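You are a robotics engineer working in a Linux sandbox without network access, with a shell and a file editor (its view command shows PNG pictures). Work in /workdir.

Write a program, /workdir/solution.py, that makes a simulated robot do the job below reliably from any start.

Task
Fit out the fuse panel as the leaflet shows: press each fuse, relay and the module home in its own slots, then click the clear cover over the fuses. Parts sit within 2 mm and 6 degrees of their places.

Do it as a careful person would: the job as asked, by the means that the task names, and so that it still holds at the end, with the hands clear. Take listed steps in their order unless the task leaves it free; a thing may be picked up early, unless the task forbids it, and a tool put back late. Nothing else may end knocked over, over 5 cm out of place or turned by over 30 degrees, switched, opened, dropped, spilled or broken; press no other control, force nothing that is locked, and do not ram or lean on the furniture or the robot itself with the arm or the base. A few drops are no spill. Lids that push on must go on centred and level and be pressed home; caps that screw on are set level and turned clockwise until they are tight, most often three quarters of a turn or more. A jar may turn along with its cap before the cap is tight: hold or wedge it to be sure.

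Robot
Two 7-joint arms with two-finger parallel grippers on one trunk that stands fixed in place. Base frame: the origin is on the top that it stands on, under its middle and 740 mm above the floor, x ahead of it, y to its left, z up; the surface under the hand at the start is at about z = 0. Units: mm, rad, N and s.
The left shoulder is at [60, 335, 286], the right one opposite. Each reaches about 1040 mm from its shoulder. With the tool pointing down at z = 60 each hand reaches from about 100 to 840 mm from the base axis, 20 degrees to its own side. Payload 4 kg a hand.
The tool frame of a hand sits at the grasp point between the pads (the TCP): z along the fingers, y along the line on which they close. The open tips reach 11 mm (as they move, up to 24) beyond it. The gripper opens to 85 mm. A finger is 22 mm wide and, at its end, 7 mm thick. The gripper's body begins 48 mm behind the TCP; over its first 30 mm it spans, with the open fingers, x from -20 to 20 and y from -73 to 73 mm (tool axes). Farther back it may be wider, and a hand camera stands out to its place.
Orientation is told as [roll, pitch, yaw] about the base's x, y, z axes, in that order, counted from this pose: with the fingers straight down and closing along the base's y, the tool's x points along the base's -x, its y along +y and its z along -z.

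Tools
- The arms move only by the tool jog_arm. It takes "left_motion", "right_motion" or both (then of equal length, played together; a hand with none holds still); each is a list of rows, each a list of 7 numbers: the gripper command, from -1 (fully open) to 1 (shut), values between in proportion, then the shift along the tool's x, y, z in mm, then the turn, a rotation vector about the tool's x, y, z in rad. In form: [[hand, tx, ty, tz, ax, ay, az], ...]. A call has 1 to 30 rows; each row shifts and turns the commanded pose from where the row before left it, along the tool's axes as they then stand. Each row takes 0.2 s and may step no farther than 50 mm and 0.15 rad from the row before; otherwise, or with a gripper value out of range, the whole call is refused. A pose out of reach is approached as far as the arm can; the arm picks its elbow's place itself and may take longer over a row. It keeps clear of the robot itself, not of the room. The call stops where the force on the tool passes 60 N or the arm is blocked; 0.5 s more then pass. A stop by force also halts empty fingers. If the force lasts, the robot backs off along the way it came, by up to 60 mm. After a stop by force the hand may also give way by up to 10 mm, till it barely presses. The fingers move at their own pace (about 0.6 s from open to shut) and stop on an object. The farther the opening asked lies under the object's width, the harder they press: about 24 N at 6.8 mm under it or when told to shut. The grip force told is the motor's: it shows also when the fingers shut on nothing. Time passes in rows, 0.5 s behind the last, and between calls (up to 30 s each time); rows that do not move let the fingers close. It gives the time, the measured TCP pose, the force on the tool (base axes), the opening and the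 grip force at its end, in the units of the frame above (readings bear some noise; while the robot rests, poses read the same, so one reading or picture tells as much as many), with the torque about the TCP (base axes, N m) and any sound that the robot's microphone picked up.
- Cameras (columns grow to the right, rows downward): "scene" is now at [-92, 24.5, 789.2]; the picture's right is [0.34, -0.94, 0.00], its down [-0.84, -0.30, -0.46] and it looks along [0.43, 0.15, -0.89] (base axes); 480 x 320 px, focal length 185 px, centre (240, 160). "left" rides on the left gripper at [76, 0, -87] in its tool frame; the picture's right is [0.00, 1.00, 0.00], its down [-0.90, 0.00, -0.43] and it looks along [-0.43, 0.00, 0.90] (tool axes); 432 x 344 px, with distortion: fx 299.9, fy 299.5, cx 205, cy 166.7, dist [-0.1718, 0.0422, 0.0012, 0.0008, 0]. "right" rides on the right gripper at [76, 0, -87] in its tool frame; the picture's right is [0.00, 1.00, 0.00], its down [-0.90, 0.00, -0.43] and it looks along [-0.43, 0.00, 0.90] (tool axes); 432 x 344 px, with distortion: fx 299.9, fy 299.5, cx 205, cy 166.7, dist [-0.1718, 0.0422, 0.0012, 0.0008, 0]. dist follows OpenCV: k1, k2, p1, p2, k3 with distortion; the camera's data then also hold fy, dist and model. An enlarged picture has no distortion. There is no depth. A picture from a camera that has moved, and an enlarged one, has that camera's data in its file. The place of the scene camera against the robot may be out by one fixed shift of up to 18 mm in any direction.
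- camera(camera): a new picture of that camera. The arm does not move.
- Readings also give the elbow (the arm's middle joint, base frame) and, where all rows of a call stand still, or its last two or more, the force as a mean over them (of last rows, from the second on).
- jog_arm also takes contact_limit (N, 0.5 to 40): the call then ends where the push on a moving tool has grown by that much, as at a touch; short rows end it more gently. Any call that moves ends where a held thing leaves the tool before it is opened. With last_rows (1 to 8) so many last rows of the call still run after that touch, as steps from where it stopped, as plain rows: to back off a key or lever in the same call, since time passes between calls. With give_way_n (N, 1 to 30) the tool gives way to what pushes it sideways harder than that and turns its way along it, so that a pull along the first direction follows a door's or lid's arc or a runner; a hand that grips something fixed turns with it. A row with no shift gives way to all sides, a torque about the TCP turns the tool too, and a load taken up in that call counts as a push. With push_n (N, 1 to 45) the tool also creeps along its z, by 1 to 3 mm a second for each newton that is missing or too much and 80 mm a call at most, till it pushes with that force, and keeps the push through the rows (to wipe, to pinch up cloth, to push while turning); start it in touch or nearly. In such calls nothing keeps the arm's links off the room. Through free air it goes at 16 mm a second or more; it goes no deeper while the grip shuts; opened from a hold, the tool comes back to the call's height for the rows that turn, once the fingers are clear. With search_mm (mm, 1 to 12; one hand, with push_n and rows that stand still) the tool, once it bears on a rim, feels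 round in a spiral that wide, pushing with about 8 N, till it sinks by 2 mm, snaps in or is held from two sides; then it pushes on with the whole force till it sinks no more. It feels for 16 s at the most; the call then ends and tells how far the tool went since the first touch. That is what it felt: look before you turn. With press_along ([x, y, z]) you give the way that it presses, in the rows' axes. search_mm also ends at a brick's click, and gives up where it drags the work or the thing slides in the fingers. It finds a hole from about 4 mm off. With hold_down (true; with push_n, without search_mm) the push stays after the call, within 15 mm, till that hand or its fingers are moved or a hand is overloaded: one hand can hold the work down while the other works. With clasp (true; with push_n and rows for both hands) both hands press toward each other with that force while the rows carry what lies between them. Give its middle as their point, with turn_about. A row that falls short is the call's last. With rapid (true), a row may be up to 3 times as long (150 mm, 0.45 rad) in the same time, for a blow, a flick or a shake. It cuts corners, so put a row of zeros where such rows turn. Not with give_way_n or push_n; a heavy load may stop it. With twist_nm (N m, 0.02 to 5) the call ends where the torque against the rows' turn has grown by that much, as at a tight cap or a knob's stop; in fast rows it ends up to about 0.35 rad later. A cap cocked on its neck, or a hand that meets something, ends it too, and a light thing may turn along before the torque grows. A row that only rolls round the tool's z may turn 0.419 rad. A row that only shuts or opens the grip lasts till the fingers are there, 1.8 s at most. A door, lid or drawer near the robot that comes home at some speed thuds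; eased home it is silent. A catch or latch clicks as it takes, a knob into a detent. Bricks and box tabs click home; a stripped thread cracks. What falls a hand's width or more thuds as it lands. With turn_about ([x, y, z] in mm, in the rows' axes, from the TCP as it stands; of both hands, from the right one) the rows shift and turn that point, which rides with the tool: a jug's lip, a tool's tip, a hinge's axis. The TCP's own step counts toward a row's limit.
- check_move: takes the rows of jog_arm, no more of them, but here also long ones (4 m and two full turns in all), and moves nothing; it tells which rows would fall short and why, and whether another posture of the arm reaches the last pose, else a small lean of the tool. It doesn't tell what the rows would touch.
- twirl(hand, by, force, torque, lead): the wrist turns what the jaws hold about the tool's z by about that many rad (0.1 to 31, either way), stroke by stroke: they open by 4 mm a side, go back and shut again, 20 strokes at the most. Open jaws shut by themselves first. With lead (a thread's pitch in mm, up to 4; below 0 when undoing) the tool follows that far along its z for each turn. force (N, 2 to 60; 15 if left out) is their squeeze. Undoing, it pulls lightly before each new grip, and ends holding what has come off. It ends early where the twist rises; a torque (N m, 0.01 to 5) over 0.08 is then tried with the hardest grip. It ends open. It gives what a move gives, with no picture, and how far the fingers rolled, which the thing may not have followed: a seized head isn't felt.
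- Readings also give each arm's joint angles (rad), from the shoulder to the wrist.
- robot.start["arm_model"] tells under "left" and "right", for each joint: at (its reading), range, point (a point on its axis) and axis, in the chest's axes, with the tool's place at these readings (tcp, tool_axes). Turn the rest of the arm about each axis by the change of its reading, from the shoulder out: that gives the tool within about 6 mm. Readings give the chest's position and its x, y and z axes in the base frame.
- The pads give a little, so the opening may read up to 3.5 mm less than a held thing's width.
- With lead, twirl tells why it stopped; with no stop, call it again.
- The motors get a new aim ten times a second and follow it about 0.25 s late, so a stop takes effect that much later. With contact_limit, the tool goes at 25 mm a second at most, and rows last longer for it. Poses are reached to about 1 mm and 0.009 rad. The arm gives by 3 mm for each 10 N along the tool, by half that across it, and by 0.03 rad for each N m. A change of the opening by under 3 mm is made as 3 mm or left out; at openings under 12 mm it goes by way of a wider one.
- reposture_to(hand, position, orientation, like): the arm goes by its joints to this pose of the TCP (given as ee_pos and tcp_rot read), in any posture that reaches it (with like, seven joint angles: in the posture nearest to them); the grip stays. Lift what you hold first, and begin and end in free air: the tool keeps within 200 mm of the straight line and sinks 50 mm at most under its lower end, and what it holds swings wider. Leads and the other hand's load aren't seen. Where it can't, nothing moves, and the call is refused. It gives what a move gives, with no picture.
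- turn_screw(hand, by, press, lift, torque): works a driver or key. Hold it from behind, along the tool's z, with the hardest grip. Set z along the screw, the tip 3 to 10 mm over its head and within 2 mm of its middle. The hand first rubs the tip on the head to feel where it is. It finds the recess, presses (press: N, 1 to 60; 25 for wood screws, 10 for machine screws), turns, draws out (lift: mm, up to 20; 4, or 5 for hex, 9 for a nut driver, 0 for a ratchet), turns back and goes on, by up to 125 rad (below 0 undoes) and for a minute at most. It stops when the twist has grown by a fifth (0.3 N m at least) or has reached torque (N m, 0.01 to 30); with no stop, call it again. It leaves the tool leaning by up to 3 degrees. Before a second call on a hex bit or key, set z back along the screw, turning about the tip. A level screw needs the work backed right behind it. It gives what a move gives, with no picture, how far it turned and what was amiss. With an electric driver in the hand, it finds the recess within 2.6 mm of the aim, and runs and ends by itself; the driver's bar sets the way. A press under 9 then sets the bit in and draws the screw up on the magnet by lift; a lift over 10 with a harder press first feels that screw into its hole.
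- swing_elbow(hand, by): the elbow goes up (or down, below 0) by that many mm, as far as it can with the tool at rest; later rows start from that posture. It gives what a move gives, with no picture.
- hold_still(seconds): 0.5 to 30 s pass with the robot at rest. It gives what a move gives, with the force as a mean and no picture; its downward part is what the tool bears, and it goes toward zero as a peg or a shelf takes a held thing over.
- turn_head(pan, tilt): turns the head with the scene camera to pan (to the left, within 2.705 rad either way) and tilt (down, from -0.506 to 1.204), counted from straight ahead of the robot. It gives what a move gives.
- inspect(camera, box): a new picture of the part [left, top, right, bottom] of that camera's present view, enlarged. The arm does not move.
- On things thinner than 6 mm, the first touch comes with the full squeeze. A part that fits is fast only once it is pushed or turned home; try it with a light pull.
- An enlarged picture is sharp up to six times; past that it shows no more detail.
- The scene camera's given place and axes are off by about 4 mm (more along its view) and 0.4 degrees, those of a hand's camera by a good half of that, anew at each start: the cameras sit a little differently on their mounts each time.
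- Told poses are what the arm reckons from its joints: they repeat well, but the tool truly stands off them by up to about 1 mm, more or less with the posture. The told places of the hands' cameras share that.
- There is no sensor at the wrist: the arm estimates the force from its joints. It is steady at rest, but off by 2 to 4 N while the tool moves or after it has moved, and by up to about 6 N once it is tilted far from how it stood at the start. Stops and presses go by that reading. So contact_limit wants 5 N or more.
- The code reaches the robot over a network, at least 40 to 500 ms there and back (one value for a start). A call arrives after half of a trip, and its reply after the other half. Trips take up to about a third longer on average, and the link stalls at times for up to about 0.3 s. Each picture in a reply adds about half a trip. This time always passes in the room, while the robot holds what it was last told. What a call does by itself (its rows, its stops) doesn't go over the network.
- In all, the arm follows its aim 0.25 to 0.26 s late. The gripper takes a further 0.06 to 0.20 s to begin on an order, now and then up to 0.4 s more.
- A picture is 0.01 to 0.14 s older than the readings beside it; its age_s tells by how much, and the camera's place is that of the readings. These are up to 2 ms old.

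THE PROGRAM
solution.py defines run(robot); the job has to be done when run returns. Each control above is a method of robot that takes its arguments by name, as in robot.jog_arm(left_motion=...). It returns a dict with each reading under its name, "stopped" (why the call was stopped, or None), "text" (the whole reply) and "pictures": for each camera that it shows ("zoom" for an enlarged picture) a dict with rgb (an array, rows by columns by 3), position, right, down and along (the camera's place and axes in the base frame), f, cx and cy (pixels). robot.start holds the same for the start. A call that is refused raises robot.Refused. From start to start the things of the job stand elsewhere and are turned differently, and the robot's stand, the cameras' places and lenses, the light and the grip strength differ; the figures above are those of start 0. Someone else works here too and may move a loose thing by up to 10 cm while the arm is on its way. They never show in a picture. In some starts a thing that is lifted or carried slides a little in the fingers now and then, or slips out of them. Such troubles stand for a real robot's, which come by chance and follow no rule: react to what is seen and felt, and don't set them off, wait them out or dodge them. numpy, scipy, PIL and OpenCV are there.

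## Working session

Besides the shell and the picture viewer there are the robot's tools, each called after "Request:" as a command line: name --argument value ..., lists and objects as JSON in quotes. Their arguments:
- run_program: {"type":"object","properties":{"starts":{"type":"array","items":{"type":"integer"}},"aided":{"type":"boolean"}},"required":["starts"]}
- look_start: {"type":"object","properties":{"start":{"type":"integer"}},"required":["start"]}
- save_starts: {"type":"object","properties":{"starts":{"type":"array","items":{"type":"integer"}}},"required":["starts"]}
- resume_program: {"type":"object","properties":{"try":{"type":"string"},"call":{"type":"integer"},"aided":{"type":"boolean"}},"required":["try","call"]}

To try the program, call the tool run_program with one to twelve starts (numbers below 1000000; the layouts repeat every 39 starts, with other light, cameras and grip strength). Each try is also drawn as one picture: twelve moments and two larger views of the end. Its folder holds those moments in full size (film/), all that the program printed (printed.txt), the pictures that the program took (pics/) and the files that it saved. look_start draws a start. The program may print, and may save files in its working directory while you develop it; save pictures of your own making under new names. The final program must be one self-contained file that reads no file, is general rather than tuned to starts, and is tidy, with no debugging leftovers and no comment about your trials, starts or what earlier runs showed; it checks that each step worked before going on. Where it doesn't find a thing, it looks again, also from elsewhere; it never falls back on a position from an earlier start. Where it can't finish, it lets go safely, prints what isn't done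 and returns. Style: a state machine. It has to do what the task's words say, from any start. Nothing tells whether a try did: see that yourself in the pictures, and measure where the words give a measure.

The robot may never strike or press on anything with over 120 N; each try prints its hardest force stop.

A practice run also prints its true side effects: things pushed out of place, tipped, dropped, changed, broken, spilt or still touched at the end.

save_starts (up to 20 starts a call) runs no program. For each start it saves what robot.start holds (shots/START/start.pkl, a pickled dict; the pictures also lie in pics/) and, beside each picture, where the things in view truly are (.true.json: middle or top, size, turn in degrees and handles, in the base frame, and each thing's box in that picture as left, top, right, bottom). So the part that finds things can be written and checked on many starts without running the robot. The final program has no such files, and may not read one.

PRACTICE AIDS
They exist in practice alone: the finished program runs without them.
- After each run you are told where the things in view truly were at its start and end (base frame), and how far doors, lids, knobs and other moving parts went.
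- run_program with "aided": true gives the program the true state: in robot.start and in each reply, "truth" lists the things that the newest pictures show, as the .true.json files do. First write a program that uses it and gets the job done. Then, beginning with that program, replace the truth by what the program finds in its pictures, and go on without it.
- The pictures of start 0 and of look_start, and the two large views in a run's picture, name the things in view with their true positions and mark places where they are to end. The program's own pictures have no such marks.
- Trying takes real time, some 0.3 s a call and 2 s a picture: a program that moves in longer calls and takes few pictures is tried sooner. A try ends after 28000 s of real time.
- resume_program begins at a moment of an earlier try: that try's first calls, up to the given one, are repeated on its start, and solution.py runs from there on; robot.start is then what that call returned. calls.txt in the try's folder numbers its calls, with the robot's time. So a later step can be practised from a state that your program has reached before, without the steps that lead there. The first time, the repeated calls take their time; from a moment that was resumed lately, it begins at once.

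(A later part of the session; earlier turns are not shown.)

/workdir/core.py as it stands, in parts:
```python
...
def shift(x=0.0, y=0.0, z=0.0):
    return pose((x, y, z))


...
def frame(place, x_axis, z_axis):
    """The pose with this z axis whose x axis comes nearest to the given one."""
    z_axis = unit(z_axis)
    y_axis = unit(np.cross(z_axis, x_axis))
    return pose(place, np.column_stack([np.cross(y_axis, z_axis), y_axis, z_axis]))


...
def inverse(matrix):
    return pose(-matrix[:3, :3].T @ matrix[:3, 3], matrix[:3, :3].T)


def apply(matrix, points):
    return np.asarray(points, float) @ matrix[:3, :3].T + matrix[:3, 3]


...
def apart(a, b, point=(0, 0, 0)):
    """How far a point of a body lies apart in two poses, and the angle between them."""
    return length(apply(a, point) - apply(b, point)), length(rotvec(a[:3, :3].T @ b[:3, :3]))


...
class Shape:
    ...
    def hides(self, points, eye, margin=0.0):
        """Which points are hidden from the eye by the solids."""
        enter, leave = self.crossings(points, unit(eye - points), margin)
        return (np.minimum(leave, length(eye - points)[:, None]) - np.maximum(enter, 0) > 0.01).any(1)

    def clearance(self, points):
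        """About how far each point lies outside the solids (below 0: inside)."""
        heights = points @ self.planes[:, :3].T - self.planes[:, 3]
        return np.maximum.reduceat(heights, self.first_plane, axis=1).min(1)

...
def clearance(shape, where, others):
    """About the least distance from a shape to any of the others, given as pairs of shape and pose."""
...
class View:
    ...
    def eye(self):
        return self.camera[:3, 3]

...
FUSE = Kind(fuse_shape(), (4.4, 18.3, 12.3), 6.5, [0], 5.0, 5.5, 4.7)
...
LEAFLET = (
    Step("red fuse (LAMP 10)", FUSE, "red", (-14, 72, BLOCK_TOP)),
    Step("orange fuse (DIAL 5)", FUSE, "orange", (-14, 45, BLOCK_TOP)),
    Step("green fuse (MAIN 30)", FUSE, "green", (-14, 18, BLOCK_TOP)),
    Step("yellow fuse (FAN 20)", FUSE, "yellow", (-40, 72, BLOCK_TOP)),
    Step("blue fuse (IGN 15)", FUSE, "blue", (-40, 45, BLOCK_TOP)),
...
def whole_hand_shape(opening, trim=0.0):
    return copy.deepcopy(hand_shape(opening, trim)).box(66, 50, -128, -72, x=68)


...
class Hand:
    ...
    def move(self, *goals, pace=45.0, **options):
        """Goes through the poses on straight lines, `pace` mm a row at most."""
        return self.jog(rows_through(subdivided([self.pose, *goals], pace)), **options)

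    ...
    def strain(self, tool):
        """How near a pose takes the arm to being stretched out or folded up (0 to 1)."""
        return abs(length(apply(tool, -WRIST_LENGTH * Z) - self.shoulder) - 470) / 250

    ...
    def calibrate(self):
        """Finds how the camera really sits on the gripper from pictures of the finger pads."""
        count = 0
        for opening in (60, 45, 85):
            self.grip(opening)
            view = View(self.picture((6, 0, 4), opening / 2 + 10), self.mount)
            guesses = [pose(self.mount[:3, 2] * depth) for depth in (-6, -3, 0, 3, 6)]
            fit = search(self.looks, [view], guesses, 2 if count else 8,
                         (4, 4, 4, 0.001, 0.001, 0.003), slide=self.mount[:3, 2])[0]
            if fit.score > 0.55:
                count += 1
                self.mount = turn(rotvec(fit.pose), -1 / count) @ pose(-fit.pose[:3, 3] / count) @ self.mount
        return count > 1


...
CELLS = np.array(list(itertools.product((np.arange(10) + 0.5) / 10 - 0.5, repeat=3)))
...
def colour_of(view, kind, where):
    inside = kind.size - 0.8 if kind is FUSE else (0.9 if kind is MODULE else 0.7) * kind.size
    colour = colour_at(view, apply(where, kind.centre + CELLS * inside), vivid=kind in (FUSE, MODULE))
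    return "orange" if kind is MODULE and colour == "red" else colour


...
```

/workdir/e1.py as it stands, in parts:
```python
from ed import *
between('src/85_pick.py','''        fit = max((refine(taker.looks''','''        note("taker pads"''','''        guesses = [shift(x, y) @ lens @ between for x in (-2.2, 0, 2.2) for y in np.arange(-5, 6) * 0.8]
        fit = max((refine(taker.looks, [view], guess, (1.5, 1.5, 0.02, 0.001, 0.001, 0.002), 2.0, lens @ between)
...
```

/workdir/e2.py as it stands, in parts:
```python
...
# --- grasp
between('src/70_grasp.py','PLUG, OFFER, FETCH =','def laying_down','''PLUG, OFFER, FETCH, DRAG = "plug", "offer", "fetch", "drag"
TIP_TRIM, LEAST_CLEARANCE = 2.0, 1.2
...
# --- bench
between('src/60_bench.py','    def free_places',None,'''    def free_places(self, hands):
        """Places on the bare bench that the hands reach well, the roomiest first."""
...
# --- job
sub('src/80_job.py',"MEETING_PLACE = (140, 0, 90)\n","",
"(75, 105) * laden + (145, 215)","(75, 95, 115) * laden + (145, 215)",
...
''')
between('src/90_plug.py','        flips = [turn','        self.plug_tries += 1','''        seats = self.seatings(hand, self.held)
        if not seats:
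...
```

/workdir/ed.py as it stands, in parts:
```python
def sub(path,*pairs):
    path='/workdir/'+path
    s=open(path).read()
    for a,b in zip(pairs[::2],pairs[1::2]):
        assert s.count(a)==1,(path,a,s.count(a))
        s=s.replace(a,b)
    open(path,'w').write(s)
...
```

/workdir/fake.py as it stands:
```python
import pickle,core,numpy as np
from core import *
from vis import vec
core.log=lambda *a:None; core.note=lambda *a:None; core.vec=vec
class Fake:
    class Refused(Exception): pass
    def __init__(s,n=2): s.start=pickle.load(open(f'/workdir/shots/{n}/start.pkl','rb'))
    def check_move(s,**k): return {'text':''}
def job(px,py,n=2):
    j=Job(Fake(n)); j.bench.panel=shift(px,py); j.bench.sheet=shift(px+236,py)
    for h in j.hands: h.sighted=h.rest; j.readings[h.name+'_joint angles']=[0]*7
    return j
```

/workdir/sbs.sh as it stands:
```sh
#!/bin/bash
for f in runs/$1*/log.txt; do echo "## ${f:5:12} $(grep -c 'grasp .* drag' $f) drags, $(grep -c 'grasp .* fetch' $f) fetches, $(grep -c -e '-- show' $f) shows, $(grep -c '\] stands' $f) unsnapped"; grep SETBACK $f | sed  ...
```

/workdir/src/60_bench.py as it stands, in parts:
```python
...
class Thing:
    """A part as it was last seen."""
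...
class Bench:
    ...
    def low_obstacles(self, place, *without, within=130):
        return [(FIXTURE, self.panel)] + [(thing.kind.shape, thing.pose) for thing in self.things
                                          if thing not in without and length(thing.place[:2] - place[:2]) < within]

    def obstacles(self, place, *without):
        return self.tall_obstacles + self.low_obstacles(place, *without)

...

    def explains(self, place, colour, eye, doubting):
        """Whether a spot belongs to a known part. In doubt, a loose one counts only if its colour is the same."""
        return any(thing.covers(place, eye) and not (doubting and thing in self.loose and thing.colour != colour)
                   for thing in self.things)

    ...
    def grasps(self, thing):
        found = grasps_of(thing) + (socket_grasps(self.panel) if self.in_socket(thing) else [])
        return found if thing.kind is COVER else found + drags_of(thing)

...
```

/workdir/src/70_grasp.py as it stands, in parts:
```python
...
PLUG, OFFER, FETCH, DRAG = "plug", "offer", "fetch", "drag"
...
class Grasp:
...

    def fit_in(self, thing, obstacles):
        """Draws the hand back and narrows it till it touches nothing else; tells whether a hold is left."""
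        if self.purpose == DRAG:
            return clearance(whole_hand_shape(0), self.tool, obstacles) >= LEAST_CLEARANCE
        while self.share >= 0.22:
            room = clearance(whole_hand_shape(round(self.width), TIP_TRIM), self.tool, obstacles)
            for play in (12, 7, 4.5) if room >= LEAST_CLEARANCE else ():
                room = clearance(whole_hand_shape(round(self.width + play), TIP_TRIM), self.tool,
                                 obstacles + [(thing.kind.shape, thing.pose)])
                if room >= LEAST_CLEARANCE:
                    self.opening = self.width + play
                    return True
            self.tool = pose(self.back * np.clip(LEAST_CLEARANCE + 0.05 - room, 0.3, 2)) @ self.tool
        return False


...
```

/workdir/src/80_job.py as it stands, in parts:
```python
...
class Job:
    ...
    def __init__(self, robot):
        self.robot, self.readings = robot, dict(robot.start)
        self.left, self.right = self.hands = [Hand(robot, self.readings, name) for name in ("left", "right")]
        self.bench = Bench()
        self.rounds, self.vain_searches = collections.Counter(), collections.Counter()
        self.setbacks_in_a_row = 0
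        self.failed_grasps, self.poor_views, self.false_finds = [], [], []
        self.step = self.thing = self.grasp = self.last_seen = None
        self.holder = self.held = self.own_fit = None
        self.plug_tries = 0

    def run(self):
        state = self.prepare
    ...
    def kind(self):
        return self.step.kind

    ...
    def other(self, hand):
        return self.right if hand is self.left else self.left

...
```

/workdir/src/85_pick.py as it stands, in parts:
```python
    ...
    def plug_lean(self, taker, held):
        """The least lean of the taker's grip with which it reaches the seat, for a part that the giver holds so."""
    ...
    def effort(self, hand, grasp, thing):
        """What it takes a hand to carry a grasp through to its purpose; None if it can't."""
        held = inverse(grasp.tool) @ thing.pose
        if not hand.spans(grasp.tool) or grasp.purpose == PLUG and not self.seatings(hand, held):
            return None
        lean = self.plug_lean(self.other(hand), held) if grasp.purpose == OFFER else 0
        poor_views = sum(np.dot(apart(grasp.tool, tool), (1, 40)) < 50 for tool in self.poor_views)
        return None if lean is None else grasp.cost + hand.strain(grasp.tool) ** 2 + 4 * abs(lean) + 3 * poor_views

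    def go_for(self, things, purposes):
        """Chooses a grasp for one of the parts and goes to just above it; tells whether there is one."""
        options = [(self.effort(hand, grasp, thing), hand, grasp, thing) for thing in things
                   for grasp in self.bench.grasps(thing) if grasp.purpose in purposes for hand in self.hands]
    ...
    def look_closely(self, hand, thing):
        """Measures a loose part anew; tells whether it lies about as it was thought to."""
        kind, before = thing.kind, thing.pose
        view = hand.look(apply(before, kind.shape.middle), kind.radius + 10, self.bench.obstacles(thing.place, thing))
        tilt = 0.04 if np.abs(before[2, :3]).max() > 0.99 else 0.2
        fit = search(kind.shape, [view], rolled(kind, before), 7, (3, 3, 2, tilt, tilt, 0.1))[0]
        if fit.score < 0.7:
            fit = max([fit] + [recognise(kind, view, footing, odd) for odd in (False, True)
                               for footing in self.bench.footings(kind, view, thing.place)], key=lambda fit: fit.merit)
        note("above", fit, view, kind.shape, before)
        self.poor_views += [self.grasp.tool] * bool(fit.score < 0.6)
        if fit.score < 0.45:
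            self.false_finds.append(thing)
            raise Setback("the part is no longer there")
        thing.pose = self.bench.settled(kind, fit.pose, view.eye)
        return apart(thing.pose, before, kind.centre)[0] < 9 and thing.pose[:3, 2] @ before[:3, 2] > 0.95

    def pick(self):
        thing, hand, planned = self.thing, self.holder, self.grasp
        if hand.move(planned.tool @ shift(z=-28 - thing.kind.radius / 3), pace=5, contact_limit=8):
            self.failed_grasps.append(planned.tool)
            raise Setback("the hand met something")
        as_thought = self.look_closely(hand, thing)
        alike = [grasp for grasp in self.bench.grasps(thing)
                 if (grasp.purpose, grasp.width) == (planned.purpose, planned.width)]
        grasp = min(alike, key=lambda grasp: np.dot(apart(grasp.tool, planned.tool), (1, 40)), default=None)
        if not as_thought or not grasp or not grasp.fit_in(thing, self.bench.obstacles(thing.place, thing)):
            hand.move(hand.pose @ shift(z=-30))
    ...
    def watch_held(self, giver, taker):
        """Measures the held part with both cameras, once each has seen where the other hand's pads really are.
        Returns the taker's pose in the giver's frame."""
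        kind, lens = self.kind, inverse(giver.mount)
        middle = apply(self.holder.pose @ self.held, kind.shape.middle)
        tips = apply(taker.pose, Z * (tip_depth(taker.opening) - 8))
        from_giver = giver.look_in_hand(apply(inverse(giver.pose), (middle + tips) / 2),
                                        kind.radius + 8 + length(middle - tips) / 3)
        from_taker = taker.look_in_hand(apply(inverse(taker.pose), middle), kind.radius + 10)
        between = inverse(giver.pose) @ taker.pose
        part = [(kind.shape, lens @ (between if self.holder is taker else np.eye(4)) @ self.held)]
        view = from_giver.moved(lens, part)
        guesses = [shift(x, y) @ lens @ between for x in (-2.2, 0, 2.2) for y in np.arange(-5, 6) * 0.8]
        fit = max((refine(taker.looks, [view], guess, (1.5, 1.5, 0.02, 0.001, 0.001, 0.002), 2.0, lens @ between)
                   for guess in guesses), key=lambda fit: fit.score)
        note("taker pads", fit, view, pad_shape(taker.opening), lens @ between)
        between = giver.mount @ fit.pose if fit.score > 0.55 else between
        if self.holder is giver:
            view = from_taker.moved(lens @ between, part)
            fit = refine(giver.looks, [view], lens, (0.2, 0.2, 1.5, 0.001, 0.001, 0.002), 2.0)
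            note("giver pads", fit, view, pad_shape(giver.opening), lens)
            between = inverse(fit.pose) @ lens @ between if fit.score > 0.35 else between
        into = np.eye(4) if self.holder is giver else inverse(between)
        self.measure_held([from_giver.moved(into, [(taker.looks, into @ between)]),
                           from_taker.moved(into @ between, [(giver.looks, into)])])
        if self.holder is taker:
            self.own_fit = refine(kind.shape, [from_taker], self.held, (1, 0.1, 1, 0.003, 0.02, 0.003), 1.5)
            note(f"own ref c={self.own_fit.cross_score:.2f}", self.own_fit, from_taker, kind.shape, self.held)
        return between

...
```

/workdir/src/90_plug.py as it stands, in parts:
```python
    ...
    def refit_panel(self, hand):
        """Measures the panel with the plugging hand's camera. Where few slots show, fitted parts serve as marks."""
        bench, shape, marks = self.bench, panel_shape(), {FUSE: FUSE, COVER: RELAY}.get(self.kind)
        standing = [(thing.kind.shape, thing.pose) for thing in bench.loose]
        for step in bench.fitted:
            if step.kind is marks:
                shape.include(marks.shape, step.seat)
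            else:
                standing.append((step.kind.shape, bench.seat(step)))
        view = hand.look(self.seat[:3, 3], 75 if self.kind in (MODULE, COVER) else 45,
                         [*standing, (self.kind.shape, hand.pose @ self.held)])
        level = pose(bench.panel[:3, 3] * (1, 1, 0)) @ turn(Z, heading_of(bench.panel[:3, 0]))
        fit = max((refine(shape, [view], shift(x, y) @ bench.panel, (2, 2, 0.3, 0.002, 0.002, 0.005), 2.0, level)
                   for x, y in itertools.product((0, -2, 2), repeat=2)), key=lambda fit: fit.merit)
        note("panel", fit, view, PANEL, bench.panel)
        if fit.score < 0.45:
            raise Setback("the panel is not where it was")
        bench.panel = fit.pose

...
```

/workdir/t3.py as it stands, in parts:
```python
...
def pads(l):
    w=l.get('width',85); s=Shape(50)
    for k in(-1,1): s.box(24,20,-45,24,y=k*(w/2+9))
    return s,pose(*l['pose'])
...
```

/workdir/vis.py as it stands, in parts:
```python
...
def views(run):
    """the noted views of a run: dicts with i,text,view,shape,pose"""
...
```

```bash
cd /workdir && cat > e.py <<'EOF'
from ed import *
sub('src/85_pick.py',
'''        lean = self.plug_lean(self.other(hand), held) if grasp.purpose == OFFER else 0
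        poor_views = sum(np.dot(apart(grasp.tool, tool), (1, 40)) < 50 for tool in self.poor_views)
        return None if lean is None else grasp.cost + hand.strain(grasp.tool) ** 2 + 4 * abs(lean) + 3 * poor_views
''','''        lean = self.plug_lean(self.other(hand), held) if grasp.purpose == OFFER else 0
        if lean is None:
            return None
        hidden = self.bench.hidden_share(thing, apply(grasp.vantage(thing.kind), hand.mount[:3, 3]))
        poor_views = sum(np.dot(apart(grasp.tool, tool), (1, 40)) < 50 for tool in self.poor_views)
        return grasp.cost + hand.strain(grasp.tool) ** 2 + 4 * abs(lean) + 8 * max(hidden - 0.3, 0) + 3 * poor_views
''',
'''        self.poor_views += [self.grasp.tool] * bool(fit.score < 0.6)
        if fit.score < 0.45:
''','''        colourless = kind is FUSE and fit.key_score < 0.7 and colour_of(view, kind, fit.pose) == "grey"
        self.poor_views += [self.grasp.tool] * bool(fit.score < 0.6 or colourless)
        if fit.score < 0.45 or colourless:
''',
'''hand.move(planned.tool @ shift(z=-28 - thing.kind.radius / 3), pace=5, contact_limit=8)''',
'''hand.move(planned.vantage(thing.kind), pace=5, contact_limit=8)''',
'''        between = inverse(giver.pose) @ taker.pose
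        part =''','''        between = inverse(giver.pose) @ shift(giver.side * self.right_ahead) @ taker.pose
        part =''',
'''for x in (-2.2, 0, 2.2) for y in np.arange(-5, 6) * 0.8]''','''for x in np.arange(-2, 3) * 2.2 for y in np.arange(-5, 6) * 0.8]''',
'''        between = giver.mount @ fit.pose if fit.score > 0.55 else between
''','''        if fit.score > 0.55:
            between = giver.mount @ fit.pose
            self.right_ahead = giver.side * (giver.pose @ between - taker.pose)[0, 3]
''',
'''        Returns the taker's pose in the giver's frame."""''',
'''        Returns the taker's pose in the giver's frame. How far the right hand stands ahead of where the left one
        reckons it to be is kept for the times when a big part hides the pads."""''')
sub('src/80_job.py','''        self.plug_tries = 0

    def run''','''        self.plug_tries, self.right_ahead = 0, 0.0

    def run''')
sub('src/70_grasp.py','''    def fit_in(self, thing, obstacles):''','''    def vantage(self, kind):
        """The tool's pose for the last look before the fingers go down."""
        return self.tool @ shift(z=-28 - kind.radius / 3)

    def fit_in(self, thing, obstacles):''')
sub('src/60_bench.py','''    def explains(self, place''','''    def hidden_share(self, thing, eye):
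        """How much of a part the things round it hide from an eye."""
        body = apply(thing.pose, thing.kind.centre + CELLS[::37] * thing.kind.size)
        return np.any([shape.hides(apply(inverse(where), body), apply(inverse(where), eye))
                       for shape, where in self.low_obstacles(thing.place, thing)], 0).mean()

    def explains(self, place''')
sub('src/90_plug.py','''for x, y in itertools.product((0, -2, 2), repeat=2))''','''for x, y in itertools.product((0, -2, 2, -4, 4), (0, -2, 2)))''')
EOF
python e.py && ./build.sh && cat > t11.py <<'EOF'
from fake import *
import time,vis
j=job(274,438); j.step=LEAFLET[2]
o=[o for o in vis.views('053_start73') if o['i']==66][0]
t=Thing(FUSE,'green',o['pose']); j.bench.loose=[t]
t0=time.time()
opts=[(j.effort(h,g,t),h,g) for g in j.bench.grasps(t) for h in j.hands]
print(time.time()-t0,len(opts))
n=0
for e,h,g in sorted([o for o in opts if o[0] is not None],key=lambda o:o[0]):
    if g.fit_in(t,j.bench.obstacles(t.place,t)) and clearance(whole_hand_shape(0),g.tool,j.bench.tall_obstacles)>0:
        print(round(e,2),h.name,g.purpose,round(g.cost,2),j.bench.hidden_share(t,apply(g.vantage(FUSE),h.mount[:3,3])).round(2),g.tool[:3,2].round(2)); n+=1
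        if n>7: break
EOF
python t11.py
```

```text
0.0658876895904541 684
9.88 left drag 9.6 0.0 [-0.56  0.   -0.83]
9.96 left drag 9.3 0.0 [-0.26 -0.15 -0.96]
10.03 left drag 9.3 0.0 [-0.3   0.   -0.96]
10.83 left drag 10.6 0.0 [-0.49 -0.28 -0.83]
10.89 left drag 10.6 0.0 [-0.56  0.   -0.83]
10.98 left drag 10.3 0.0 [-0.26 -0.15 -0.96]
11.0 left drag 10.3 0.0 [-0.3   0.   -0.96]
11.05 left drag 10.3 0.0 [-0.3   0.   -0.96]
```

Request:
run_program --starts '[69,73,185,190,194,180,197,199,207,209,211,198]' --aided true

```text
start 69: the program ran to its end; ended at 2177 s after 1318 calls; force stops 0; side effects: none; picture: runs/054_start69/film.png
truly, at the start (base frame, mm): red fuse middle [383.0, 128.0, 2.0], turned 166.0 degrees; yellow fuse middle [370.0, 37.0, 2.0], turned -81.0 degrees; blue fuse middle [427.0, 313.0, 2.0], turned 72.0 degrees; black relay middle [431.0, 44.0, 14.0], turned 104.0 degrees; blue relay middle [101.0, -82.0, 14.0], turned -131.0 degrees; black relay middle [438.0, -56.0, 14.0], turned 85.0 degrees; flasher relay middle [257.0, -25.0, 26.0], turned -74.0 degrees; ignition module middle [416.0, 219.0, 12.0], turned 49.0 degrees; fuse cover middle [393.0, 446.0, 18.0], turned 74.0 degrees; fuse panel leaflet middle [604.0, 173.0, 133.0], turned -91.0 degrees; ignition holder middle [377.0, -52.0, 7.0], turned -90.0 degrees; fuse holder middle [268.0, 333.0, 7.0], turned -90.0 degrees; relay holder middle [236.0, -62.0, 7.0], turned -74.0 degrees; red banded input gear middle [312.0, -252.0, 10.0], turned -90.0 degrees; input shaft middle [442.0, -325.0, 59.0], turned -90.0 degrees; yellow banded input gear middle [357.0, -317.0, 10.0], turned -90.0 degrees
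truly, at the end (base frame, mm): red fuse middle [260.0, 210.0, 32.0], turned 90.0 degrees; orange fuse middle [260.0, 183.0, 32.0], turned 90.0 degrees; yellow fuse middle [234.0, 210.0, 32.0], turned 90.0 degrees; blue fuse middle [234.0, 183.0, 32.0], turned 90.0 degrees; black relay middle [307.0, 210.0, 30.0], turned -90.0 degrees; blue relay middle [307.0, 164.0, 30.0], turned -90.0 degrees; black relay middle [307.0, 118.0, 30.0], turned -90.0 degrees; flasher relay middle [307.0, 68.0, 34.0], turned -89.0 degrees; ignition module middle [249.0, 82.0, 39.0], turned -90.0 degrees; fuse cover middle [245.0, 183.0, 40.0], turned -90.0 degrees; output shaft middle [442.0, -379.0, 59.0], turned -90.0 degrees; blue banded output gear middle [267.0, -707.0, 10.0], turned -90.0 degrees; large knurled nut middle [432.0, -467.0, 8.0], turned 180.0 degrees; white banded output gear middle [372.0, -717.0, 10.0], turned -90.0 degrees; ball bearing middle [347.0, -397.0, 5.0], turned -90.0 degrees; ball bearing middle [272.0, -397.0, 5.0], turned -90.0 degrees
The fuse panel is fitted out.

start 73: the program ran to its end; ended at 1571 s after 1016 calls; force stops 0; side effects: none; picture: runs/054_start73/film.png
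truly, at the start (base frame, mm): red fuse middle [121.0, 634.0, 2.0], turned -115.0 degrees; orange fuse middle [431.0, 480.0, 2.0], turned 133.0 degrees; yellow fuse middle [399.0, 687.0, 2.0], turned -136.0 degrees; blue fuse middle [365.0, 639.0, 2.0], turned 104.0 degrees; purple fuse middle [203.0, 548.0, 5.0], turned -8.0 degrees; black relay middle [430.0, 153.0, 14.0], turned -96.0 degrees; black relay middle [368.0, 453.0, 14.0], turned 170.0 degrees; flasher relay middle [459.0, 268.0, 15.0], turned 122.0 degrees; ignition module middle [420.0, 354.0, 12.0], turned 69.0 degrees; fuse cover middle [483.0, 624.0, 18.0], turned -95.0 degrees; input shaft middle [442.0, -25.0, 59.0], turned -90.0 degrees; output shaft middle [442.0, -79.0, 59.0], turned -90.0 degrees; red banded input gear middle [312.0, 48.0, 10.0], turned -90.0 degrees; yellow banded input gear middle [357.0, -17.0, 10.0], turned -90.0 degrees; shaft block middle [442.0, -52.0, 12.0], turned -90.0 degrees; blue banded input gear middle [267.0, -22.0, 10.0], turned -90.0 degrees
truly, at the end (base frame, mm): red fuse middle [260.0, 510.0, 32.0], turned -90.0 degrees; orange fuse middle [260.0, 483.0, 32.0], turned -90.0 degrees; green fuse middle [260.0, 456.0, 32.0], turned 90.0 degrees; yellow fuse middle [234.0, 510.0, 32.0], turned -90.0 degrees; blue fuse middle [234.0, 483.0, 32.0], turned -90.0 degrees; purple fuse middle [234.0, 456.0, 32.0], turned 90.0 degrees; black relay middle [307.0, 510.0, 30.0], turned -90.0 degrees; blue relay middle [307.0, 464.0, 30.0], turned -90.0 degrees; black relay middle [307.0, 418.0, 30.0], turned -90.0 degrees; flasher relay middle [307.0, 368.0, 34.0], turned -88.0 degrees; ignition module middle [249.0, 382.0, 39.0], turned -90.0 degrees; fuse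 cover middle [245.0, 483.0, 40.0], turned 90.0 degrees; yellow banded output gear middle [272.0, -512.0, 10.0], turned -90.0 degrees; fuse holder middle [268.0, 633.0, 7.0], turned -90.0 degrees; white banded output gear middle [372.0, -417.0, 10.0], turned -90.0 degrees; blue banded output gear middle [267.0, -407.0, 10.0], turned -90.0 degrees
The fuse panel is fitted out.

start 185: the program ran to its end; ended at 2073 s after 1222 calls; force stops 0; side effects: none; picture: runs/054_start185/film.png
truly, at the start (base frame, mm): red fuse middle [253.0, 318.0, 5.0], turned 115.0 degrees; orange fuse middle [428.0, 679.0, 2.0], turned -152.0 degrees; green fuse middle [370.0, 700.0, 2.0], turned -13.0 degrees; yellow fuse middle [386.0, 532.0, 2.0], turned 19.0 degrees; blue fuse middle [407.0, 746.0, 2.0], turned -140.0 degrees; purple fuse middle [391.0, 397.0, 2.0], turned -144.0 degrees; black relay middle [158.0, 203.0, 14.0], turned -75.0 degrees; blue relay middle [394.0, 354.0, 14.0], turned 105.0 degrees; black relay middle [310.0, 318.0, 17.0], turned -90.0 degrees; ignition module middle [464.0, 465.0, 12.0], turned 91.0 degrees; fuse cover middle [128.0, 648.0, 18.0], turned -97.0 degrees; input shaft middle [442.0, -25.0, 59.0], turned -90.0 degrees; output shaft middle [442.0, -79.0, 59.0], turned -90.0 degrees; yellow banded input gear middle [357.0, -17.0, 10.0], turned -90.0 degrees; red banded input gear middle [312.0, 48.0, 10.0], turned -90.0 degrees; shaft block middle [442.0, -52.0, 12.0], turned -90.0 degrees
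truly, at the end (base frame, mm): red fuse middle [260.0, 510.0, 32.0], turned -90.0 degrees; orange fuse middle [260.0, 483.0, 32.0], turned -90.0 degrees; green fuse middle [260.0, 456.0, 32.0], turned 90.0 degrees; yellow fuse middle [234.0, 510.0, 32.0], turned -90.0 degrees; blue fuse middle [234.0, 483.0, 32.0], turned 90.0 degrees; purple fuse middle [234.0, 456.0, 32.0], turned -90.0 degrees; black relay middle [307.0, 510.0, 30.0], turned -90.0 degrees; blue relay middle [307.0, 464.0, 30.0], turned -91.0 degrees; black relay middle [307.0, 418.0, 30.0], turned -90.0 degrees; flasher relay middle [307.0, 368.0, 34.0], turned -90.0 degrees; ignition module middle [249.0, 382.0, 39.0], turned -90.0 degrees; fuse cover middle [245.0, 483.0, 40.0], turned 90.0 degrees; yellow banded output gear middle [272.0, -512.0, 10.0], turned -90.0 degrees; fuse holder middle [268.0, 633.0, 7.0], turned -90.0 degrees; white banded output gear middle [372.0, -417.0, 10.0], turned -90.0 degrees; blue banded output gear middle [267.0, -407.0, 10.0], turned -90.0 degrees
The fuse panel is fitted out.

start 190: the program ran to its end; ended at 2020 s after 1112 calls; force stops 0; side effects: none; picture: runs/054_start190/film.png
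truly, at the start (base frame, mm): red fuse middle [121.0, 634.0, 2.0], turned -115.0 degrees; orange fuse middle [431.0, 480.0, 2.0], turned 133.0 degrees; yellow fuse middle [399.0, 687.0, 2.0], turned -136.0 degrees; blue fuse middle [365.0, 639.0, 2.0], turned 104.0 degrees; purple fuse middle [203.0, 548.0, 5.0], turned -8.0 degrees; black relay middle [430.0, 153.0, 14.0], turned -96.0 degrees; black relay middle [368.0, 453.0, 14.0], turned 170.0 degrees; flasher relay middle [459.0, 268.0, 15.0], turned 122.0 degrees; ignition module middle [420.0, 354.0, 12.0], turned 69.0 degrees; fuse cover middle [483.0, 624.0, 18.0], turned -95.0 degrees; input shaft middle [442.0, -25.0, 59.0], turned -90.0 degrees; output shaft middle [442.0, -79.0, 59.0], turned -90.0 degrees; fuse holder middle [268.0, 633.0, 7.0], turned -90.0 degrees; yellow banded input gear middle [357.0, -17.0, 10.0], turned -90.0 degrees; shaft block middle [442.0, -52.0, 12.0], turned -90.0 degrees; red banded input gear middle [312.0, 48.0, 10.0], turned -90.0 degrees
truly, at the end (base frame, mm): red fuse middle [260.0, 510.0, 32.0], turned -90.0 degrees; orange fuse middle [260.0, 483.0, 32.0], turned -90.0 degrees; green fuse middle [260.0, 456.0, 32.0], turned 90.0 degrees; yellow fuse middle [234.0, 510.0, 32.0], turned -90.0 degrees; blue fuse middle [234.0, 483.0, 32.0], turned -90.0 degrees; purple fuse middle [234.0, 456.0, 32.0], turned 90.0 degrees; black relay middle [307.0, 510.0, 30.0], turned -90.0 degrees; blue relay middle [307.0, 464.0, 30.0], turned -90.0 degrees; black relay middle [307.0, 418.0, 30.0], turned -90.0 degrees; flasher relay middle [307.0, 368.0, 34.0], turned -90.0 degrees; ignition module middle [249.0, 382.0, 39.0], turned -90.0 degrees; fuse cover middle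 [245.0, 483.0, 40.0], turned 90.0 degrees; yellow banded output gear middle [272.0, -512.0, 10.0], turned -90.0 degrees; fuse holder middle [268.0, 633.0, 7.0], turned -90.0 degrees; blue banded output gear middle [267.0, -407.0, 10.0], turned -90.0 degrees; white banded output gear middle [372.0, -417.0, 10.0], turned -90.0 degrees
The fuse panel is fitted out.

start 194: the program ran to its end; ended at 1637 s after 1222 calls; force stops 0; side effects: none; picture: runs/054_start194/film.png
truly, at the start (base frame, mm): red fuse middle [467.0, 322.0, 2.0], turned 12.0 degrees; orange fuse middle [373.0, 672.0, 2.0], turned -160.0 degrees; green fuse middle [123.0, 693.0, 2.0], turned 77.0 degrees; yellow fuse middle [427.0, 469.0, 2.0], turned -4.0 degrees; blue fuse middle [198.0, 415.0, 2.0], turned -52.0 degrees; purple fuse middle [86.0, 515.0, 2.0], turned 103.0 degrees; black relay middle [221.0, 116.0, 14.0], turned 161.0 degrees; blue relay middle [414.0, 343.0, 14.0], turned 84.0 degrees; black relay middle [173.0, 251.0, 14.0], turned -117.0 degrees; flasher relay middle [146.0, 603.0, 15.0], turned -105.0 degrees; ignition module middle [93.0, 132.0, 12.0], turned -165.0 degrees; fuse cover middle [225.0, 754.0, 18.0], turned -50.0 degrees; input shaft middle [442.0, -25.0, 59.0], turned -90.0 degrees; output shaft middle [442.0, -79.0, 59.0], turned -90.0 degrees; yellow banded input gear middle [357.0, -17.0, 10.0], turned -90.0 degrees; red banded input gear middle [312.0, 48.0, 10.0], turned -90.0 degrees
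truly, at the end (base frame, mm): orange fuse middle [260.0, 483.0, 32.0], turned -90.0 degrees; green fuse middle [260.0, 456.0, 32.0], turned 90.0 degrees; yellow fuse middle [234.0, 510.0, 32.0], turned -90.0 degrees; blue fuse middle [234.0, 483.0, 32.0], turned -90.0 degrees; purple fuse middle [234.0, 456.0, 32.0], turned 90.0 degrees; black relay middle [307.0, 418.0, 30.0], turned -89.0 degrees; blue relay middle [307.0, 464.0, 30.0], turned -90.0 degrees; black relay middle [307.0, 510.0, 30.0], turned -90.0 degrees; flasher relay middle [307.0, 368.0, 34.0], turned -90.0 degrees; ignition module middle [249.0, 382.0, 39.0], turned -90.0 degrees; fuse cover middle [245.0, 483.0, 40.0], turned 90.0 degrees; yellow banded output gear middle [272.0, -512.0, 10.0], turned -90.0 degrees; fuse holder middle [268.0, 633.0, 7.0], turned -90.0 degrees; blue banded output gear middle [267.0, -407.0, 10.0], turned -90.0 degrees; white banded output gear middle [372.0, -417.0, 10.0], turned -90.0 degrees; bearing plate middle [462.0, -436.0, 6.0], turned -90.0 degrees
The fuse panel is fitted out.

start 180: the program ran to its end; ended at 1234 s after 860 calls; force stops 0; side effects: none; picture: runs/054_start180/film.png
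truly, at the start (base frame, mm): red fuse middle [380.0, 568.0, 2.0], turned 159.0 degrees; yellow fuse middle [451.0, 373.0, 2.0], turned -26.0 degrees; blue fuse middle [316.0, 628.0, 2.0], turned 120.0 degrees; purple fuse middle [402.0, 439.0, 2.0], turned -9.0 degrees; black relay middle [414.0, 54.0, 14.0], turned 123.0 degrees; blue relay middle [373.0, 474.0, 14.0], turned -96.0 degrees; black relay middle [299.0, 45.0, 14.0], turned 144.0 degrees; flasher relay middle [190.0, 348.0, 15.0], turned 85.0 degrees; ignition module middle [382.0, 345.0, 12.0], turned -92.0 degrees; fuse cover middle [449.0, 275.0, 18.0], turned 86.0 degrees; input shaft middle [442.0, -125.0, 59.0], turned -90.0 degrees; ignition holder middle [377.0, 148.0, 7.0], turned -90.0 degrees; red banded input gear middle [312.0, -52.0, 10.0], turned -90.0 degrees; relay holder middle [264.0, 138.0, 7.0], turned -90.0 degrees; yellow banded input gear middle [357.0, -117.0, 10.0], turned -90.0 degrees; output shaft middle [442.0, -179.0, 59.0], turned -90.0 degrees
truly, at the end (base frame, mm): red fuse middle [260.0, 410.0, 32.0], turned 90.0 degrees; orange fuse middle [260.0, 383.0, 32.0], turned 90.0 degrees; yellow fuse middle [234.0, 410.0, 32.0], turned 90.0 degrees; blue fuse middle [234.0, 383.0, 32.0], turned 90.0 degrees; purple fuse middle [234.0, 356.0, 32.0], turned 90.0 degrees; black relay middle [307.0, 318.0, 30.0], turned -90.0 degrees; blue relay middle [307.0, 364.0, 30.0], turned -90.0 degrees; black relay middle [307.0, 410.0, 30.0], turned -90.0 degrees; flasher relay middle [307.0, 268.0, 34.0], turned -90.0 degrees; ignition module middle [249.0, 282.0, 39.0], turned -90.0 degrees; fuse cover middle [245.0, 383.0, 40.0], turned -90.0 degrees; fuse holder middle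 [268.0, 533.0, 7.0], turned -90.0 degrees; yellow banded output gear middle [272.0, -612.0, 10.0], turned -90.0 degrees; blue banded output gear middle [267.0, -507.0, 10.0], turned -90.0 degrees; white banded output gear middle [372.0, -517.0, 10.0], turned -90.0 degrees; bearing plate middle [462.0, -536.0, 6.0], turned -90.0 degrees
The fuse panel is fitted out.

start 197: the program ran to its end; ended at 1158 s after 850 calls; force stops 0; side effects: none; picture: runs/054_start197/film.png
truly, at the start (base frame, mm): red fuse middle [246.0, 457.0, 5.0], turned 58.0 degrees; green fuse middle [369.0, 376.0, 2.0], turned -158.0 degrees; yellow fuse middle [357.0, 438.0, 2.0], turned 82.0 degrees; blue fuse middle [455.0, 449.0, 2.0], turned 116.0 degrees; black relay middle [279.0, 25.0, 14.0], turned 12.0 degrees; blue relay middle [396.0, 300.0, 14.0], turned -153.0 degrees; black relay middle [208.0, 0.0, 14.0], turned -164.0 degrees; flasher relay middle [142.0, 123.0, 15.0], turned 160.0 degrees; ignition module middle [451.0, 167.0, 12.0], turned 99.0 degrees; input shaft middle [442.0, -125.0, 59.0], turned -90.0 degrees; red banded input gear middle [312.0, -52.0, 10.0], turned -90.0 degrees; ignition holder middle [377.0, 148.0, 7.0], turned -90.0 degrees; relay holder middle [264.0, 138.0, 7.0], turned -90.0 degrees; yellow banded input gear middle [357.0, -117.0, 10.0], turned -90.0 degrees; output shaft middle [442.0, -179.0, 59.0], turned -90.0 degrees; blue banded input gear middle [267.0, -122.0, 10.0], turned -90.0 degrees
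truly, at the end (base frame, mm): red fuse middle [260.0, 410.0, 32.0], turned 90.0 degrees; orange fuse middle [260.0, 383.0, 32.0], turned 90.0 degrees; green fuse middle [260.0, 356.0, 32.0], turned 90.0 degrees; yellow fuse middle [234.0, 410.0, 32.0], turned 90.0 degrees; blue fuse middle [234.0, 383.0, 32.0], turned 90.0 degrees; black relay middle [307.0, 410.0, 30.0], turned -90.0 degrees; blue relay middle [307.0, 364.0, 30.0], turned -90.0 degrees; black relay middle [307.0, 318.0, 30.0], turned -91.0 degrees; flasher relay middle [307.0, 268.0, 34.0], turned -89.0 degrees; ignition module middle [249.0, 282.0, 39.0], turned -90.0 degrees; fuse cover middle [245.0, 383.0, 40.0], turned -90.0 degrees; fuse holder middle [268.0, 533.0, 7.0], turned -90.0 degrees; yellow banded output gear middle [272.0, -612.0, 10.0], turned -90.0 degrees; blue banded output gear middle [267.0, -507.0, 10.0], turned -90.0 degrees; white banded output gear middle [372.0, -517.0, 10.0], turned -90.0 degrees; bearing plate middle [462.0, -536.0, 6.0], turned -90.0 degrees
The fuse panel is fitted out.

start 199: the program ran to its end; ended at 1888 s after 1365 calls; force stops 0; side effects: none; picture: runs/054_start199/film.png
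truly, at the start (base frame, mm): red fuse middle [358.0, 293.0, 2.0], turned -28.0 degrees; green fuse middle [250.0, 204.0, 6.0], turned -128.0 degrees; blue fuse middle [33.0, 79.0, 2.0], turned -146.0 degrees; black relay middle [84.0, -39.0, 14.0], turned 50.0 degrees; blue relay middle [327.0, -190.0, 14.0], turned -87.0 degrees; black relay middle [55.0, -142.0, 14.0], turned 51.0 degrees; flasher relay middle [401.0, 3.0, 15.0], turned -115.0 degrees; ignition module middle [317.0, 77.0, 12.0], turned 85.0 degrees; fuse cover middle [350.0, 193.0, 18.0], turned 73.0 degrees; ignition holder middle [327.0, -102.0, 7.0], turned -90.0 degrees; fuse panel leaflet middle [552.0, 135.0, 133.0], turned -88.0 degrees; relay holder middle [214.0, -112.0, 7.0], turned -90.0 degrees; fuse holder middle [218.0, 283.0, 7.0], turned -90.0 degrees; red banded input gear middle [262.0, -302.0, 10.0], turned -90.0 degrees; input shaft middle [392.0, -375.0, 59.0], turned -90.0 degrees
truly, at the end (base frame, mm): red fuse middle [210.0, 160.0, 32.0], turned 90.0 degrees; orange fuse middle [210.0, 133.0, 32.0], turned 90.0 degrees; green fuse middle [210.0, 106.0, 32.0], turned 90.0 degrees; blue fuse middle [184.0, 133.0, 32.0], turned 90.0 degrees; black relay middle [257.0, 68.0, 30.0], turned -90.0 degrees; blue relay middle [257.0, 114.0, 30.0], turned -89.0 degrees; black relay middle [257.0, 160.0, 30.0], turned -90.0 degrees; flasher relay middle [257.0, 18.0, 34.0], turned -90.0 degrees; ignition module middle [199.0, 32.0, 39.0], turned -90.0 degrees; fuse cover middle [195.0, 133.0, 40.0], turned -90.0 degrees; output shaft middle [392.0, -429.0, 59.0], turned -90.0 degrees; large knurled nut middle [382.0, -517.0, 8.0], turned 180.0 degrees; input shaft middle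 [392.0, -375.0, 59.0], turned -90.0 degrees; ball bearing middle [297.0, -447.0, 5.0], turned -90.0 degrees; ball bearing middle [222.0, -447.0, 5.0], turned -90.0 degrees; gearbox leaflet middle [580.0, -592.0, 133.0], turned -90.0 degrees
The fuse panel is fitted out.

start 207: the program ran to its end; ended at 1202 s after 752 calls; force stops 0; side effects: none; picture: runs/054_start207/film.png
truly, at the start (base frame, mm): red fuse middle [360.0, 403.0, 2.0], turned -168.0 degrees; orange fuse middle [307.0, 234.0, 2.0], turned 170.0 degrees; blue fuse middle [291.0, 73.0, 6.0], turned 100.0 degrees; purple fuse middle [324.0, 288.0, 2.0], turned 171.0 degrees; black relay middle [360.0, 103.0, 14.0], turned 163.0 degrees; blue relay middle [65.0, -102.0, 14.0], turned -110.0 degrees; black relay middle [129.0, -108.0, 14.0], turned 1.0 degrees; flasher relay middle [314.0, 195.0, 15.0], turned -25.0 degrees; ignition module middle [396.0, 179.0, 12.0], turned 132.0 degrees; fuse panel leaflet middle [545.0, 110.0, 133.0], turned -89.0 degrees; ignition holder middle [327.0, -2.0, 7.0], turned -90.0 degrees; relay holder middle [214.0, -12.0, 7.0], turned -90.0 degrees; fuse holder middle [218.0, 383.0, 7.0], turned -90.0 degrees; red banded input gear middle [262.0, -202.0, 10.0], turned -90.0 degrees; input shaft middle [392.0, -275.0, 59.0], turned -90.0 degrees; yellow banded input gear middle [307.0, -267.0, 10.0], turned -90.0 degrees
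truly, at the end (base frame, mm): red fuse middle [210.0, 260.0, 32.0], turned 90.0 degrees; orange fuse middle [210.0, 233.0, 32.0], turned 90.0 degrees; yellow fuse middle [184.0, 260.0, 32.0], turned 90.0 degrees; purple fuse middle [184.0, 206.0, 32.0], turned 90.0 degrees; black relay middle [257.0, 168.0, 30.0], turned -91.0 degrees; blue relay middle [257.0, 214.0, 30.0], turned -90.0 degrees; black relay middle [257.0, 260.0, 30.0], turned -90.0 degrees; flasher relay middle [257.0, 118.0, 34.0], turned -90.0 degrees; ignition module middle [199.0, 132.0, 39.0], turned -90.0 degrees; fuse cover middle [195.0, 233.0, 40.0], turned 90.0 degrees; white banded output gear middle [322.0, -667.0, 10.0], turned -90.0 degrees; blue banded output gear middle [217.0, -657.0, 10.0], turned -90.0 degrees; bearing plate middle [412.0, -686.0, 6.0], turned -90.0 degrees; large knurled nut middle [382.0, -417.0, 8.0], turned 180.0 degrees; gearbox leaflet middle [581.0, -492.0, 133.0], turned -90.0 degrees; output shaft middle [392.0, -329.0, 59.0], turned -90.0 degrees
The fuse panel is fitted out.

start 209: the program ran to its end; ended at 1154 s after 808 calls; force stops 0; side effects: none; picture: runs/054_start209/film.png
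truly, at the start (base frame, mm): red fuse middle [395.0, 453.0, 2.0], turned 115.0 degrees; orange fuse middle [466.0, 290.0, 2.0], turned 121.0 degrees; green fuse middle [485.0, 224.0, 2.0], turned -10.0 degrees; blue fuse middle [246.0, 92.0, 18.0], turned 90.0 degrees; black relay middle [174.0, -184.0, 14.0], turned -169.0 degrees; blue relay middle [430.0, 33.0, 14.0], turned 37.0 degrees; black relay middle [381.0, 157.0, 14.0], turned 143.0 degrees; flasher relay middle [372.0, 65.0, 15.0], turned -176.0 degrees; ignition module middle [461.0, 149.0, 12.0], turned 99.0 degrees; fuse cover middle [390.0, 266.0, 18.0], turned 45.0 degrees; ignition holder middle [377.0, -52.0, 7.0], turned -90.0 degrees; relay holder middle [264.0, -62.0, 7.0], turned -90.0 degrees; fuse holder middle [268.0, 333.0, 7.0], turned -90.0 degrees; fuse panel leaflet middle [623.0, 168.0, 133.0], turned -94.0 degrees; red banded input gear middle [312.0, -252.0, 10.0], turned -90.0 degrees; input shaft middle [442.0, -325.0, 59.0], turned -90.0 degrees
truly, at the end (base frame, mm): red fuse middle [260.0, 210.0, 32.0], turned 90.0 degrees; orange fuse middle [260.0, 183.0, 32.0], turned 90.0 degrees; green fuse middle [260.0, 156.0, 32.0], turned -90.0 degrees; yellow fuse middle [234.0, 210.0, 32.0], turned 90.0 degrees; black relay middle [307.0, 210.0, 30.0], turned -90.0 degrees; blue relay middle [307.0, 164.0, 30.0], turned -90.0 degrees; black relay middle [307.0, 118.0, 30.0], turned -90.0 degrees; flasher relay middle [307.0, 68.0, 34.0], turned -91.0 degrees; ignition module middle [249.0, 82.0, 39.0], turned -90.0 degrees; fuse cover middle [245.0, 183.0, 40.0], turned 90.0 degrees; output shaft middle [442.0, -379.0, 59.0], turned -90.0 degrees; blue banded output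 gear middle [267.0, -707.0, 10.0], turned -90.0 degrees; large knurled nut middle [432.0, -467.0, 8.0], turned 180.0 degrees; white banded output gear middle [372.0, -717.0, 10.0], turned -90.0 degrees; ball bearing middle [347.0, -397.0, 5.0], turned -90.0 degrees; ball bearing middle [272.0, -397.0, 5.0], turned -90.0 degrees
The fuse panel is fitted out.

start 211: the program ran to its end; ended at 1155 s after 822 calls; force stops 0; side effects: none; picture: runs/054_start211/film.png
truly, at the start (base frame, mm): red fuse middle [302.0, 130.0, 8.0], turned 16.0 degrees; orange fuse middle [498.0, 261.0, 2.0], turned -117.0 degrees; blue fuse middle [381.0, 304.0, 2.0], turned -137.0 degrees; purple fuse middle [363.0, 423.0, 2.0], turned -26.0 degrees; black relay middle [466.0, 174.0, 14.0], turned -88.0 degrees; blue relay middle [455.0, 106.0, 14.0], turned 74.0 degrees; black relay middle [95.0, 102.0, 14.0], turned 77.0 degrees; flasher relay middle [470.0, 319.0, 15.0], turned -54.0 degrees; ignition module middle [387.0, 250.0, 12.0], turned -175.0 degrees; ignition holder middle [377.0, 48.0, 7.0], turned -90.0 degrees; fuse holder middle [268.0, 433.0, 7.0], turned -90.0 degrees; relay holder middle [264.0, 38.0, 7.0], turned -90.0 degrees; fuse panel leaflet middle [622.0, 195.0, 133.0], turned -92.0 degrees; red banded input gear middle [312.0, -152.0, 10.0], turned -90.0 degrees; input shaft middle [442.0, -225.0, 59.0], turned -90.0 degrees; yellow banded input gear middle [357.0, -217.0, 10.0], turned -90.0 degrees
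truly, at the end (base frame, mm): orange fuse middle [260.0, 283.0, 32.0], turned 90.0 degrees; green fuse middle [260.0, 256.0, 32.0], turned 90.0 degrees; blue fuse middle [234.0, 283.0, 32.0], turned 90.0 degrees; purple fuse middle [234.0, 256.0, 32.0], turned 90.0 degrees; black relay middle [307.0, 218.0, 30.0], turned -90.0 degrees; blue relay middle [307.0, 264.0, 30.0], turned -90.0 degrees; black relay middle [307.0, 310.0, 30.0], turned -89.0 degrees; flasher relay middle [307.0, 168.0, 34.0], turned -90.0 degrees; ignition module middle [249.0, 182.0, 39.0], turned -90.0 degrees; fuse cover middle [245.0, 283.0, 40.0], turned -90.0 degrees; blue banded output gear middle [267.0, -607.0, 10.0], turned -90.0 degrees; white banded output gear middle [372.0, -617.0, 10.0], turned -90.0 degrees; fuse holder middle [268.0, 433.0, 7.0], turned -90.0 degrees; yellow banded output gear middle [272.0, -712.0, 10.0], turned -90.0 degrees; bearing plate middle [462.0, -636.0, 6.0], turned -90.0 degrees; large knurled nut middle [432.0, -367.0, 8.0], turned 180.0 degrees
The fuse panel is fitted out.

start 198: the program ran to its end; ended at 1208 s after 765 calls; force stops 0; side effects: none; picture: runs/054_start198/film.png
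truly, at the start (base frame, mm): orange fuse middle [413.0, 431.0, 2.0], turned 16.0 degrees; green fuse middle [231.0, 226.0, 8.0], turned 25.0 degrees; purple fuse middle [374.0, 573.0, 2.0], turned -71.0 degrees; black relay middle [444.0, 160.0, 14.0], turned 45.0 degrees; blue relay middle [429.0, 257.0, 14.0], turned -146.0 degrees; black relay middle [441.0, 95.0, 14.0], turned 78.0 degrees; flasher relay middle [142.0, 115.0, 15.0], turned 77.0 degrees; ignition module middle [429.0, 342.0, 12.0], turned 102.0 degrees; fuse cover middle [431.0, 601.0, 18.0], turned 114.0 degrees; input shaft middle [442.0, -125.0, 59.0], turned -90.0 degrees; red banded input gear middle [312.0, -52.0, 10.0], turned -90.0 degrees; output shaft middle [442.0, -179.0, 59.0], turned -90.0 degrees; yellow banded input gear middle [357.0, -117.0, 10.0], turned -90.0 degrees; ignition holder middle [377.0, 148.0, 7.0], turned -90.0 degrees; relay holder middle [264.0, 138.0, 7.0], turned -90.0 degrees; shaft block middle [442.0, -152.0, 12.0], turned -90.0 degrees
truly, at the end (base frame, mm): orange fuse middle [260.0, 383.0, 32.0], turned 90.0 degrees; blue fuse middle [234.0, 383.0, 32.0], turned 90.0 degrees; purple fuse middle [234.0, 356.0, 32.0], turned 90.0 degrees; black relay middle [307.0, 318.0, 30.0], turned -90.0 degrees; blue relay middle [307.0, 364.0, 30.0], turned -90.0 degrees; black relay middle [307.0, 410.0, 30.0], turned -90.0 degrees; flasher relay middle [307.0, 268.0, 34.0], turned -90.0 degrees; ignition module middle [249.0, 282.0, 39.0], turned -90.0 degrees; fuse cover middle [245.0, 383.0, 40.0], turned -90.0 degrees; fuse holder middle [268.0, 533.0, 7.0], turned -90.0 degrees; yellow banded output gear middle [272.0, -612.0, 10.0], turned -90.0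 degrees; blue banded output gear middle [267.0, -507.0, 10.0], turned -90.0 degrees; white banded output gear middle [372.0, -517.0, 10.0], turned -90.0 degrees; bearing plate middle [462.0, -536.0, 6.0], turned -90.0 degrees
The fuse panel is fitted out.
```

```bash
cd /workdir; cat > sq.sh <<'EOF'
./sbs.sh $1 | uniq -f1 -c | cut -c1-150 | sed 's/the \(left\|right\) hand did not get where it was sent (stopped in row [0-9]* (\(left\|right\) hand): the held.*/DROP/' | awk '{$1=$1};1' | grep -v DROP
EOF
chmod +x sq.sh; ./sq.sh 054
```

```text
1 ## 054_start180 0 drags, 3 fetches, 1 shows, 0 unsnapped
1 [211] green fuse pick the part is no longer there
1 ## 054_start185 4 drags, 18 fetches, 2 shows, 0 unsnapped
1 [455] blue fuse pick the fingers did not shut on the part
1 ## 054_start190 3 drags, 15 fetches, 2 shows, 0 unsnapped
1 [564] black relay hand_over the part has turned in the fingers
1 ## 054_start194 1 drags, 13 fetches, 3 shows, 0 unsnapped
1 ## 054_start197 4 drags, 3 fetches, 1 shows, 0 unsnapped
1 [801] fuse cover pick the part is no longer there
1 ## 054_start198 0 drags, 5 fetches, 1 shows, 0 unsnapped
2 [180] green fuse pick the fingers did not shut on the part
1 ## 054_start199 4 drags, 9 fetches, 3 shows, 1 unsnapped
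1 [457] blue fuse hand_over the other hand did not shut on the part
1 [806] flasher relay pick the part did not come up with the hand
1 [864] flasher relay press_home the part is not home
1 [1102] fuse cover pick the fingers did not shut on the part
1 ## 054_start207 1 drags, 3 fetches, 1 shows, 0 unsnapped
1 ## 054_start209 1 drags, 3 fetches, 5 shows, 0 unsnapped
1 ## 054_start211 2 drags, 6 fetches, 1 shows, 0 unsnapped
1 ## 054_start69/ 0 drags, 3 fetches, 3 shows, 1 unsnapped
1 [980] flasher relay seek the part is nowhere to be seen
1 [1076] flasher relay pick the part is no longer there
1 ## 054_start73/ 4 drags, 12 fetches, 1 shows, 0 unsnapped
1 [372] yellow fuse pick the part is no longer there
```

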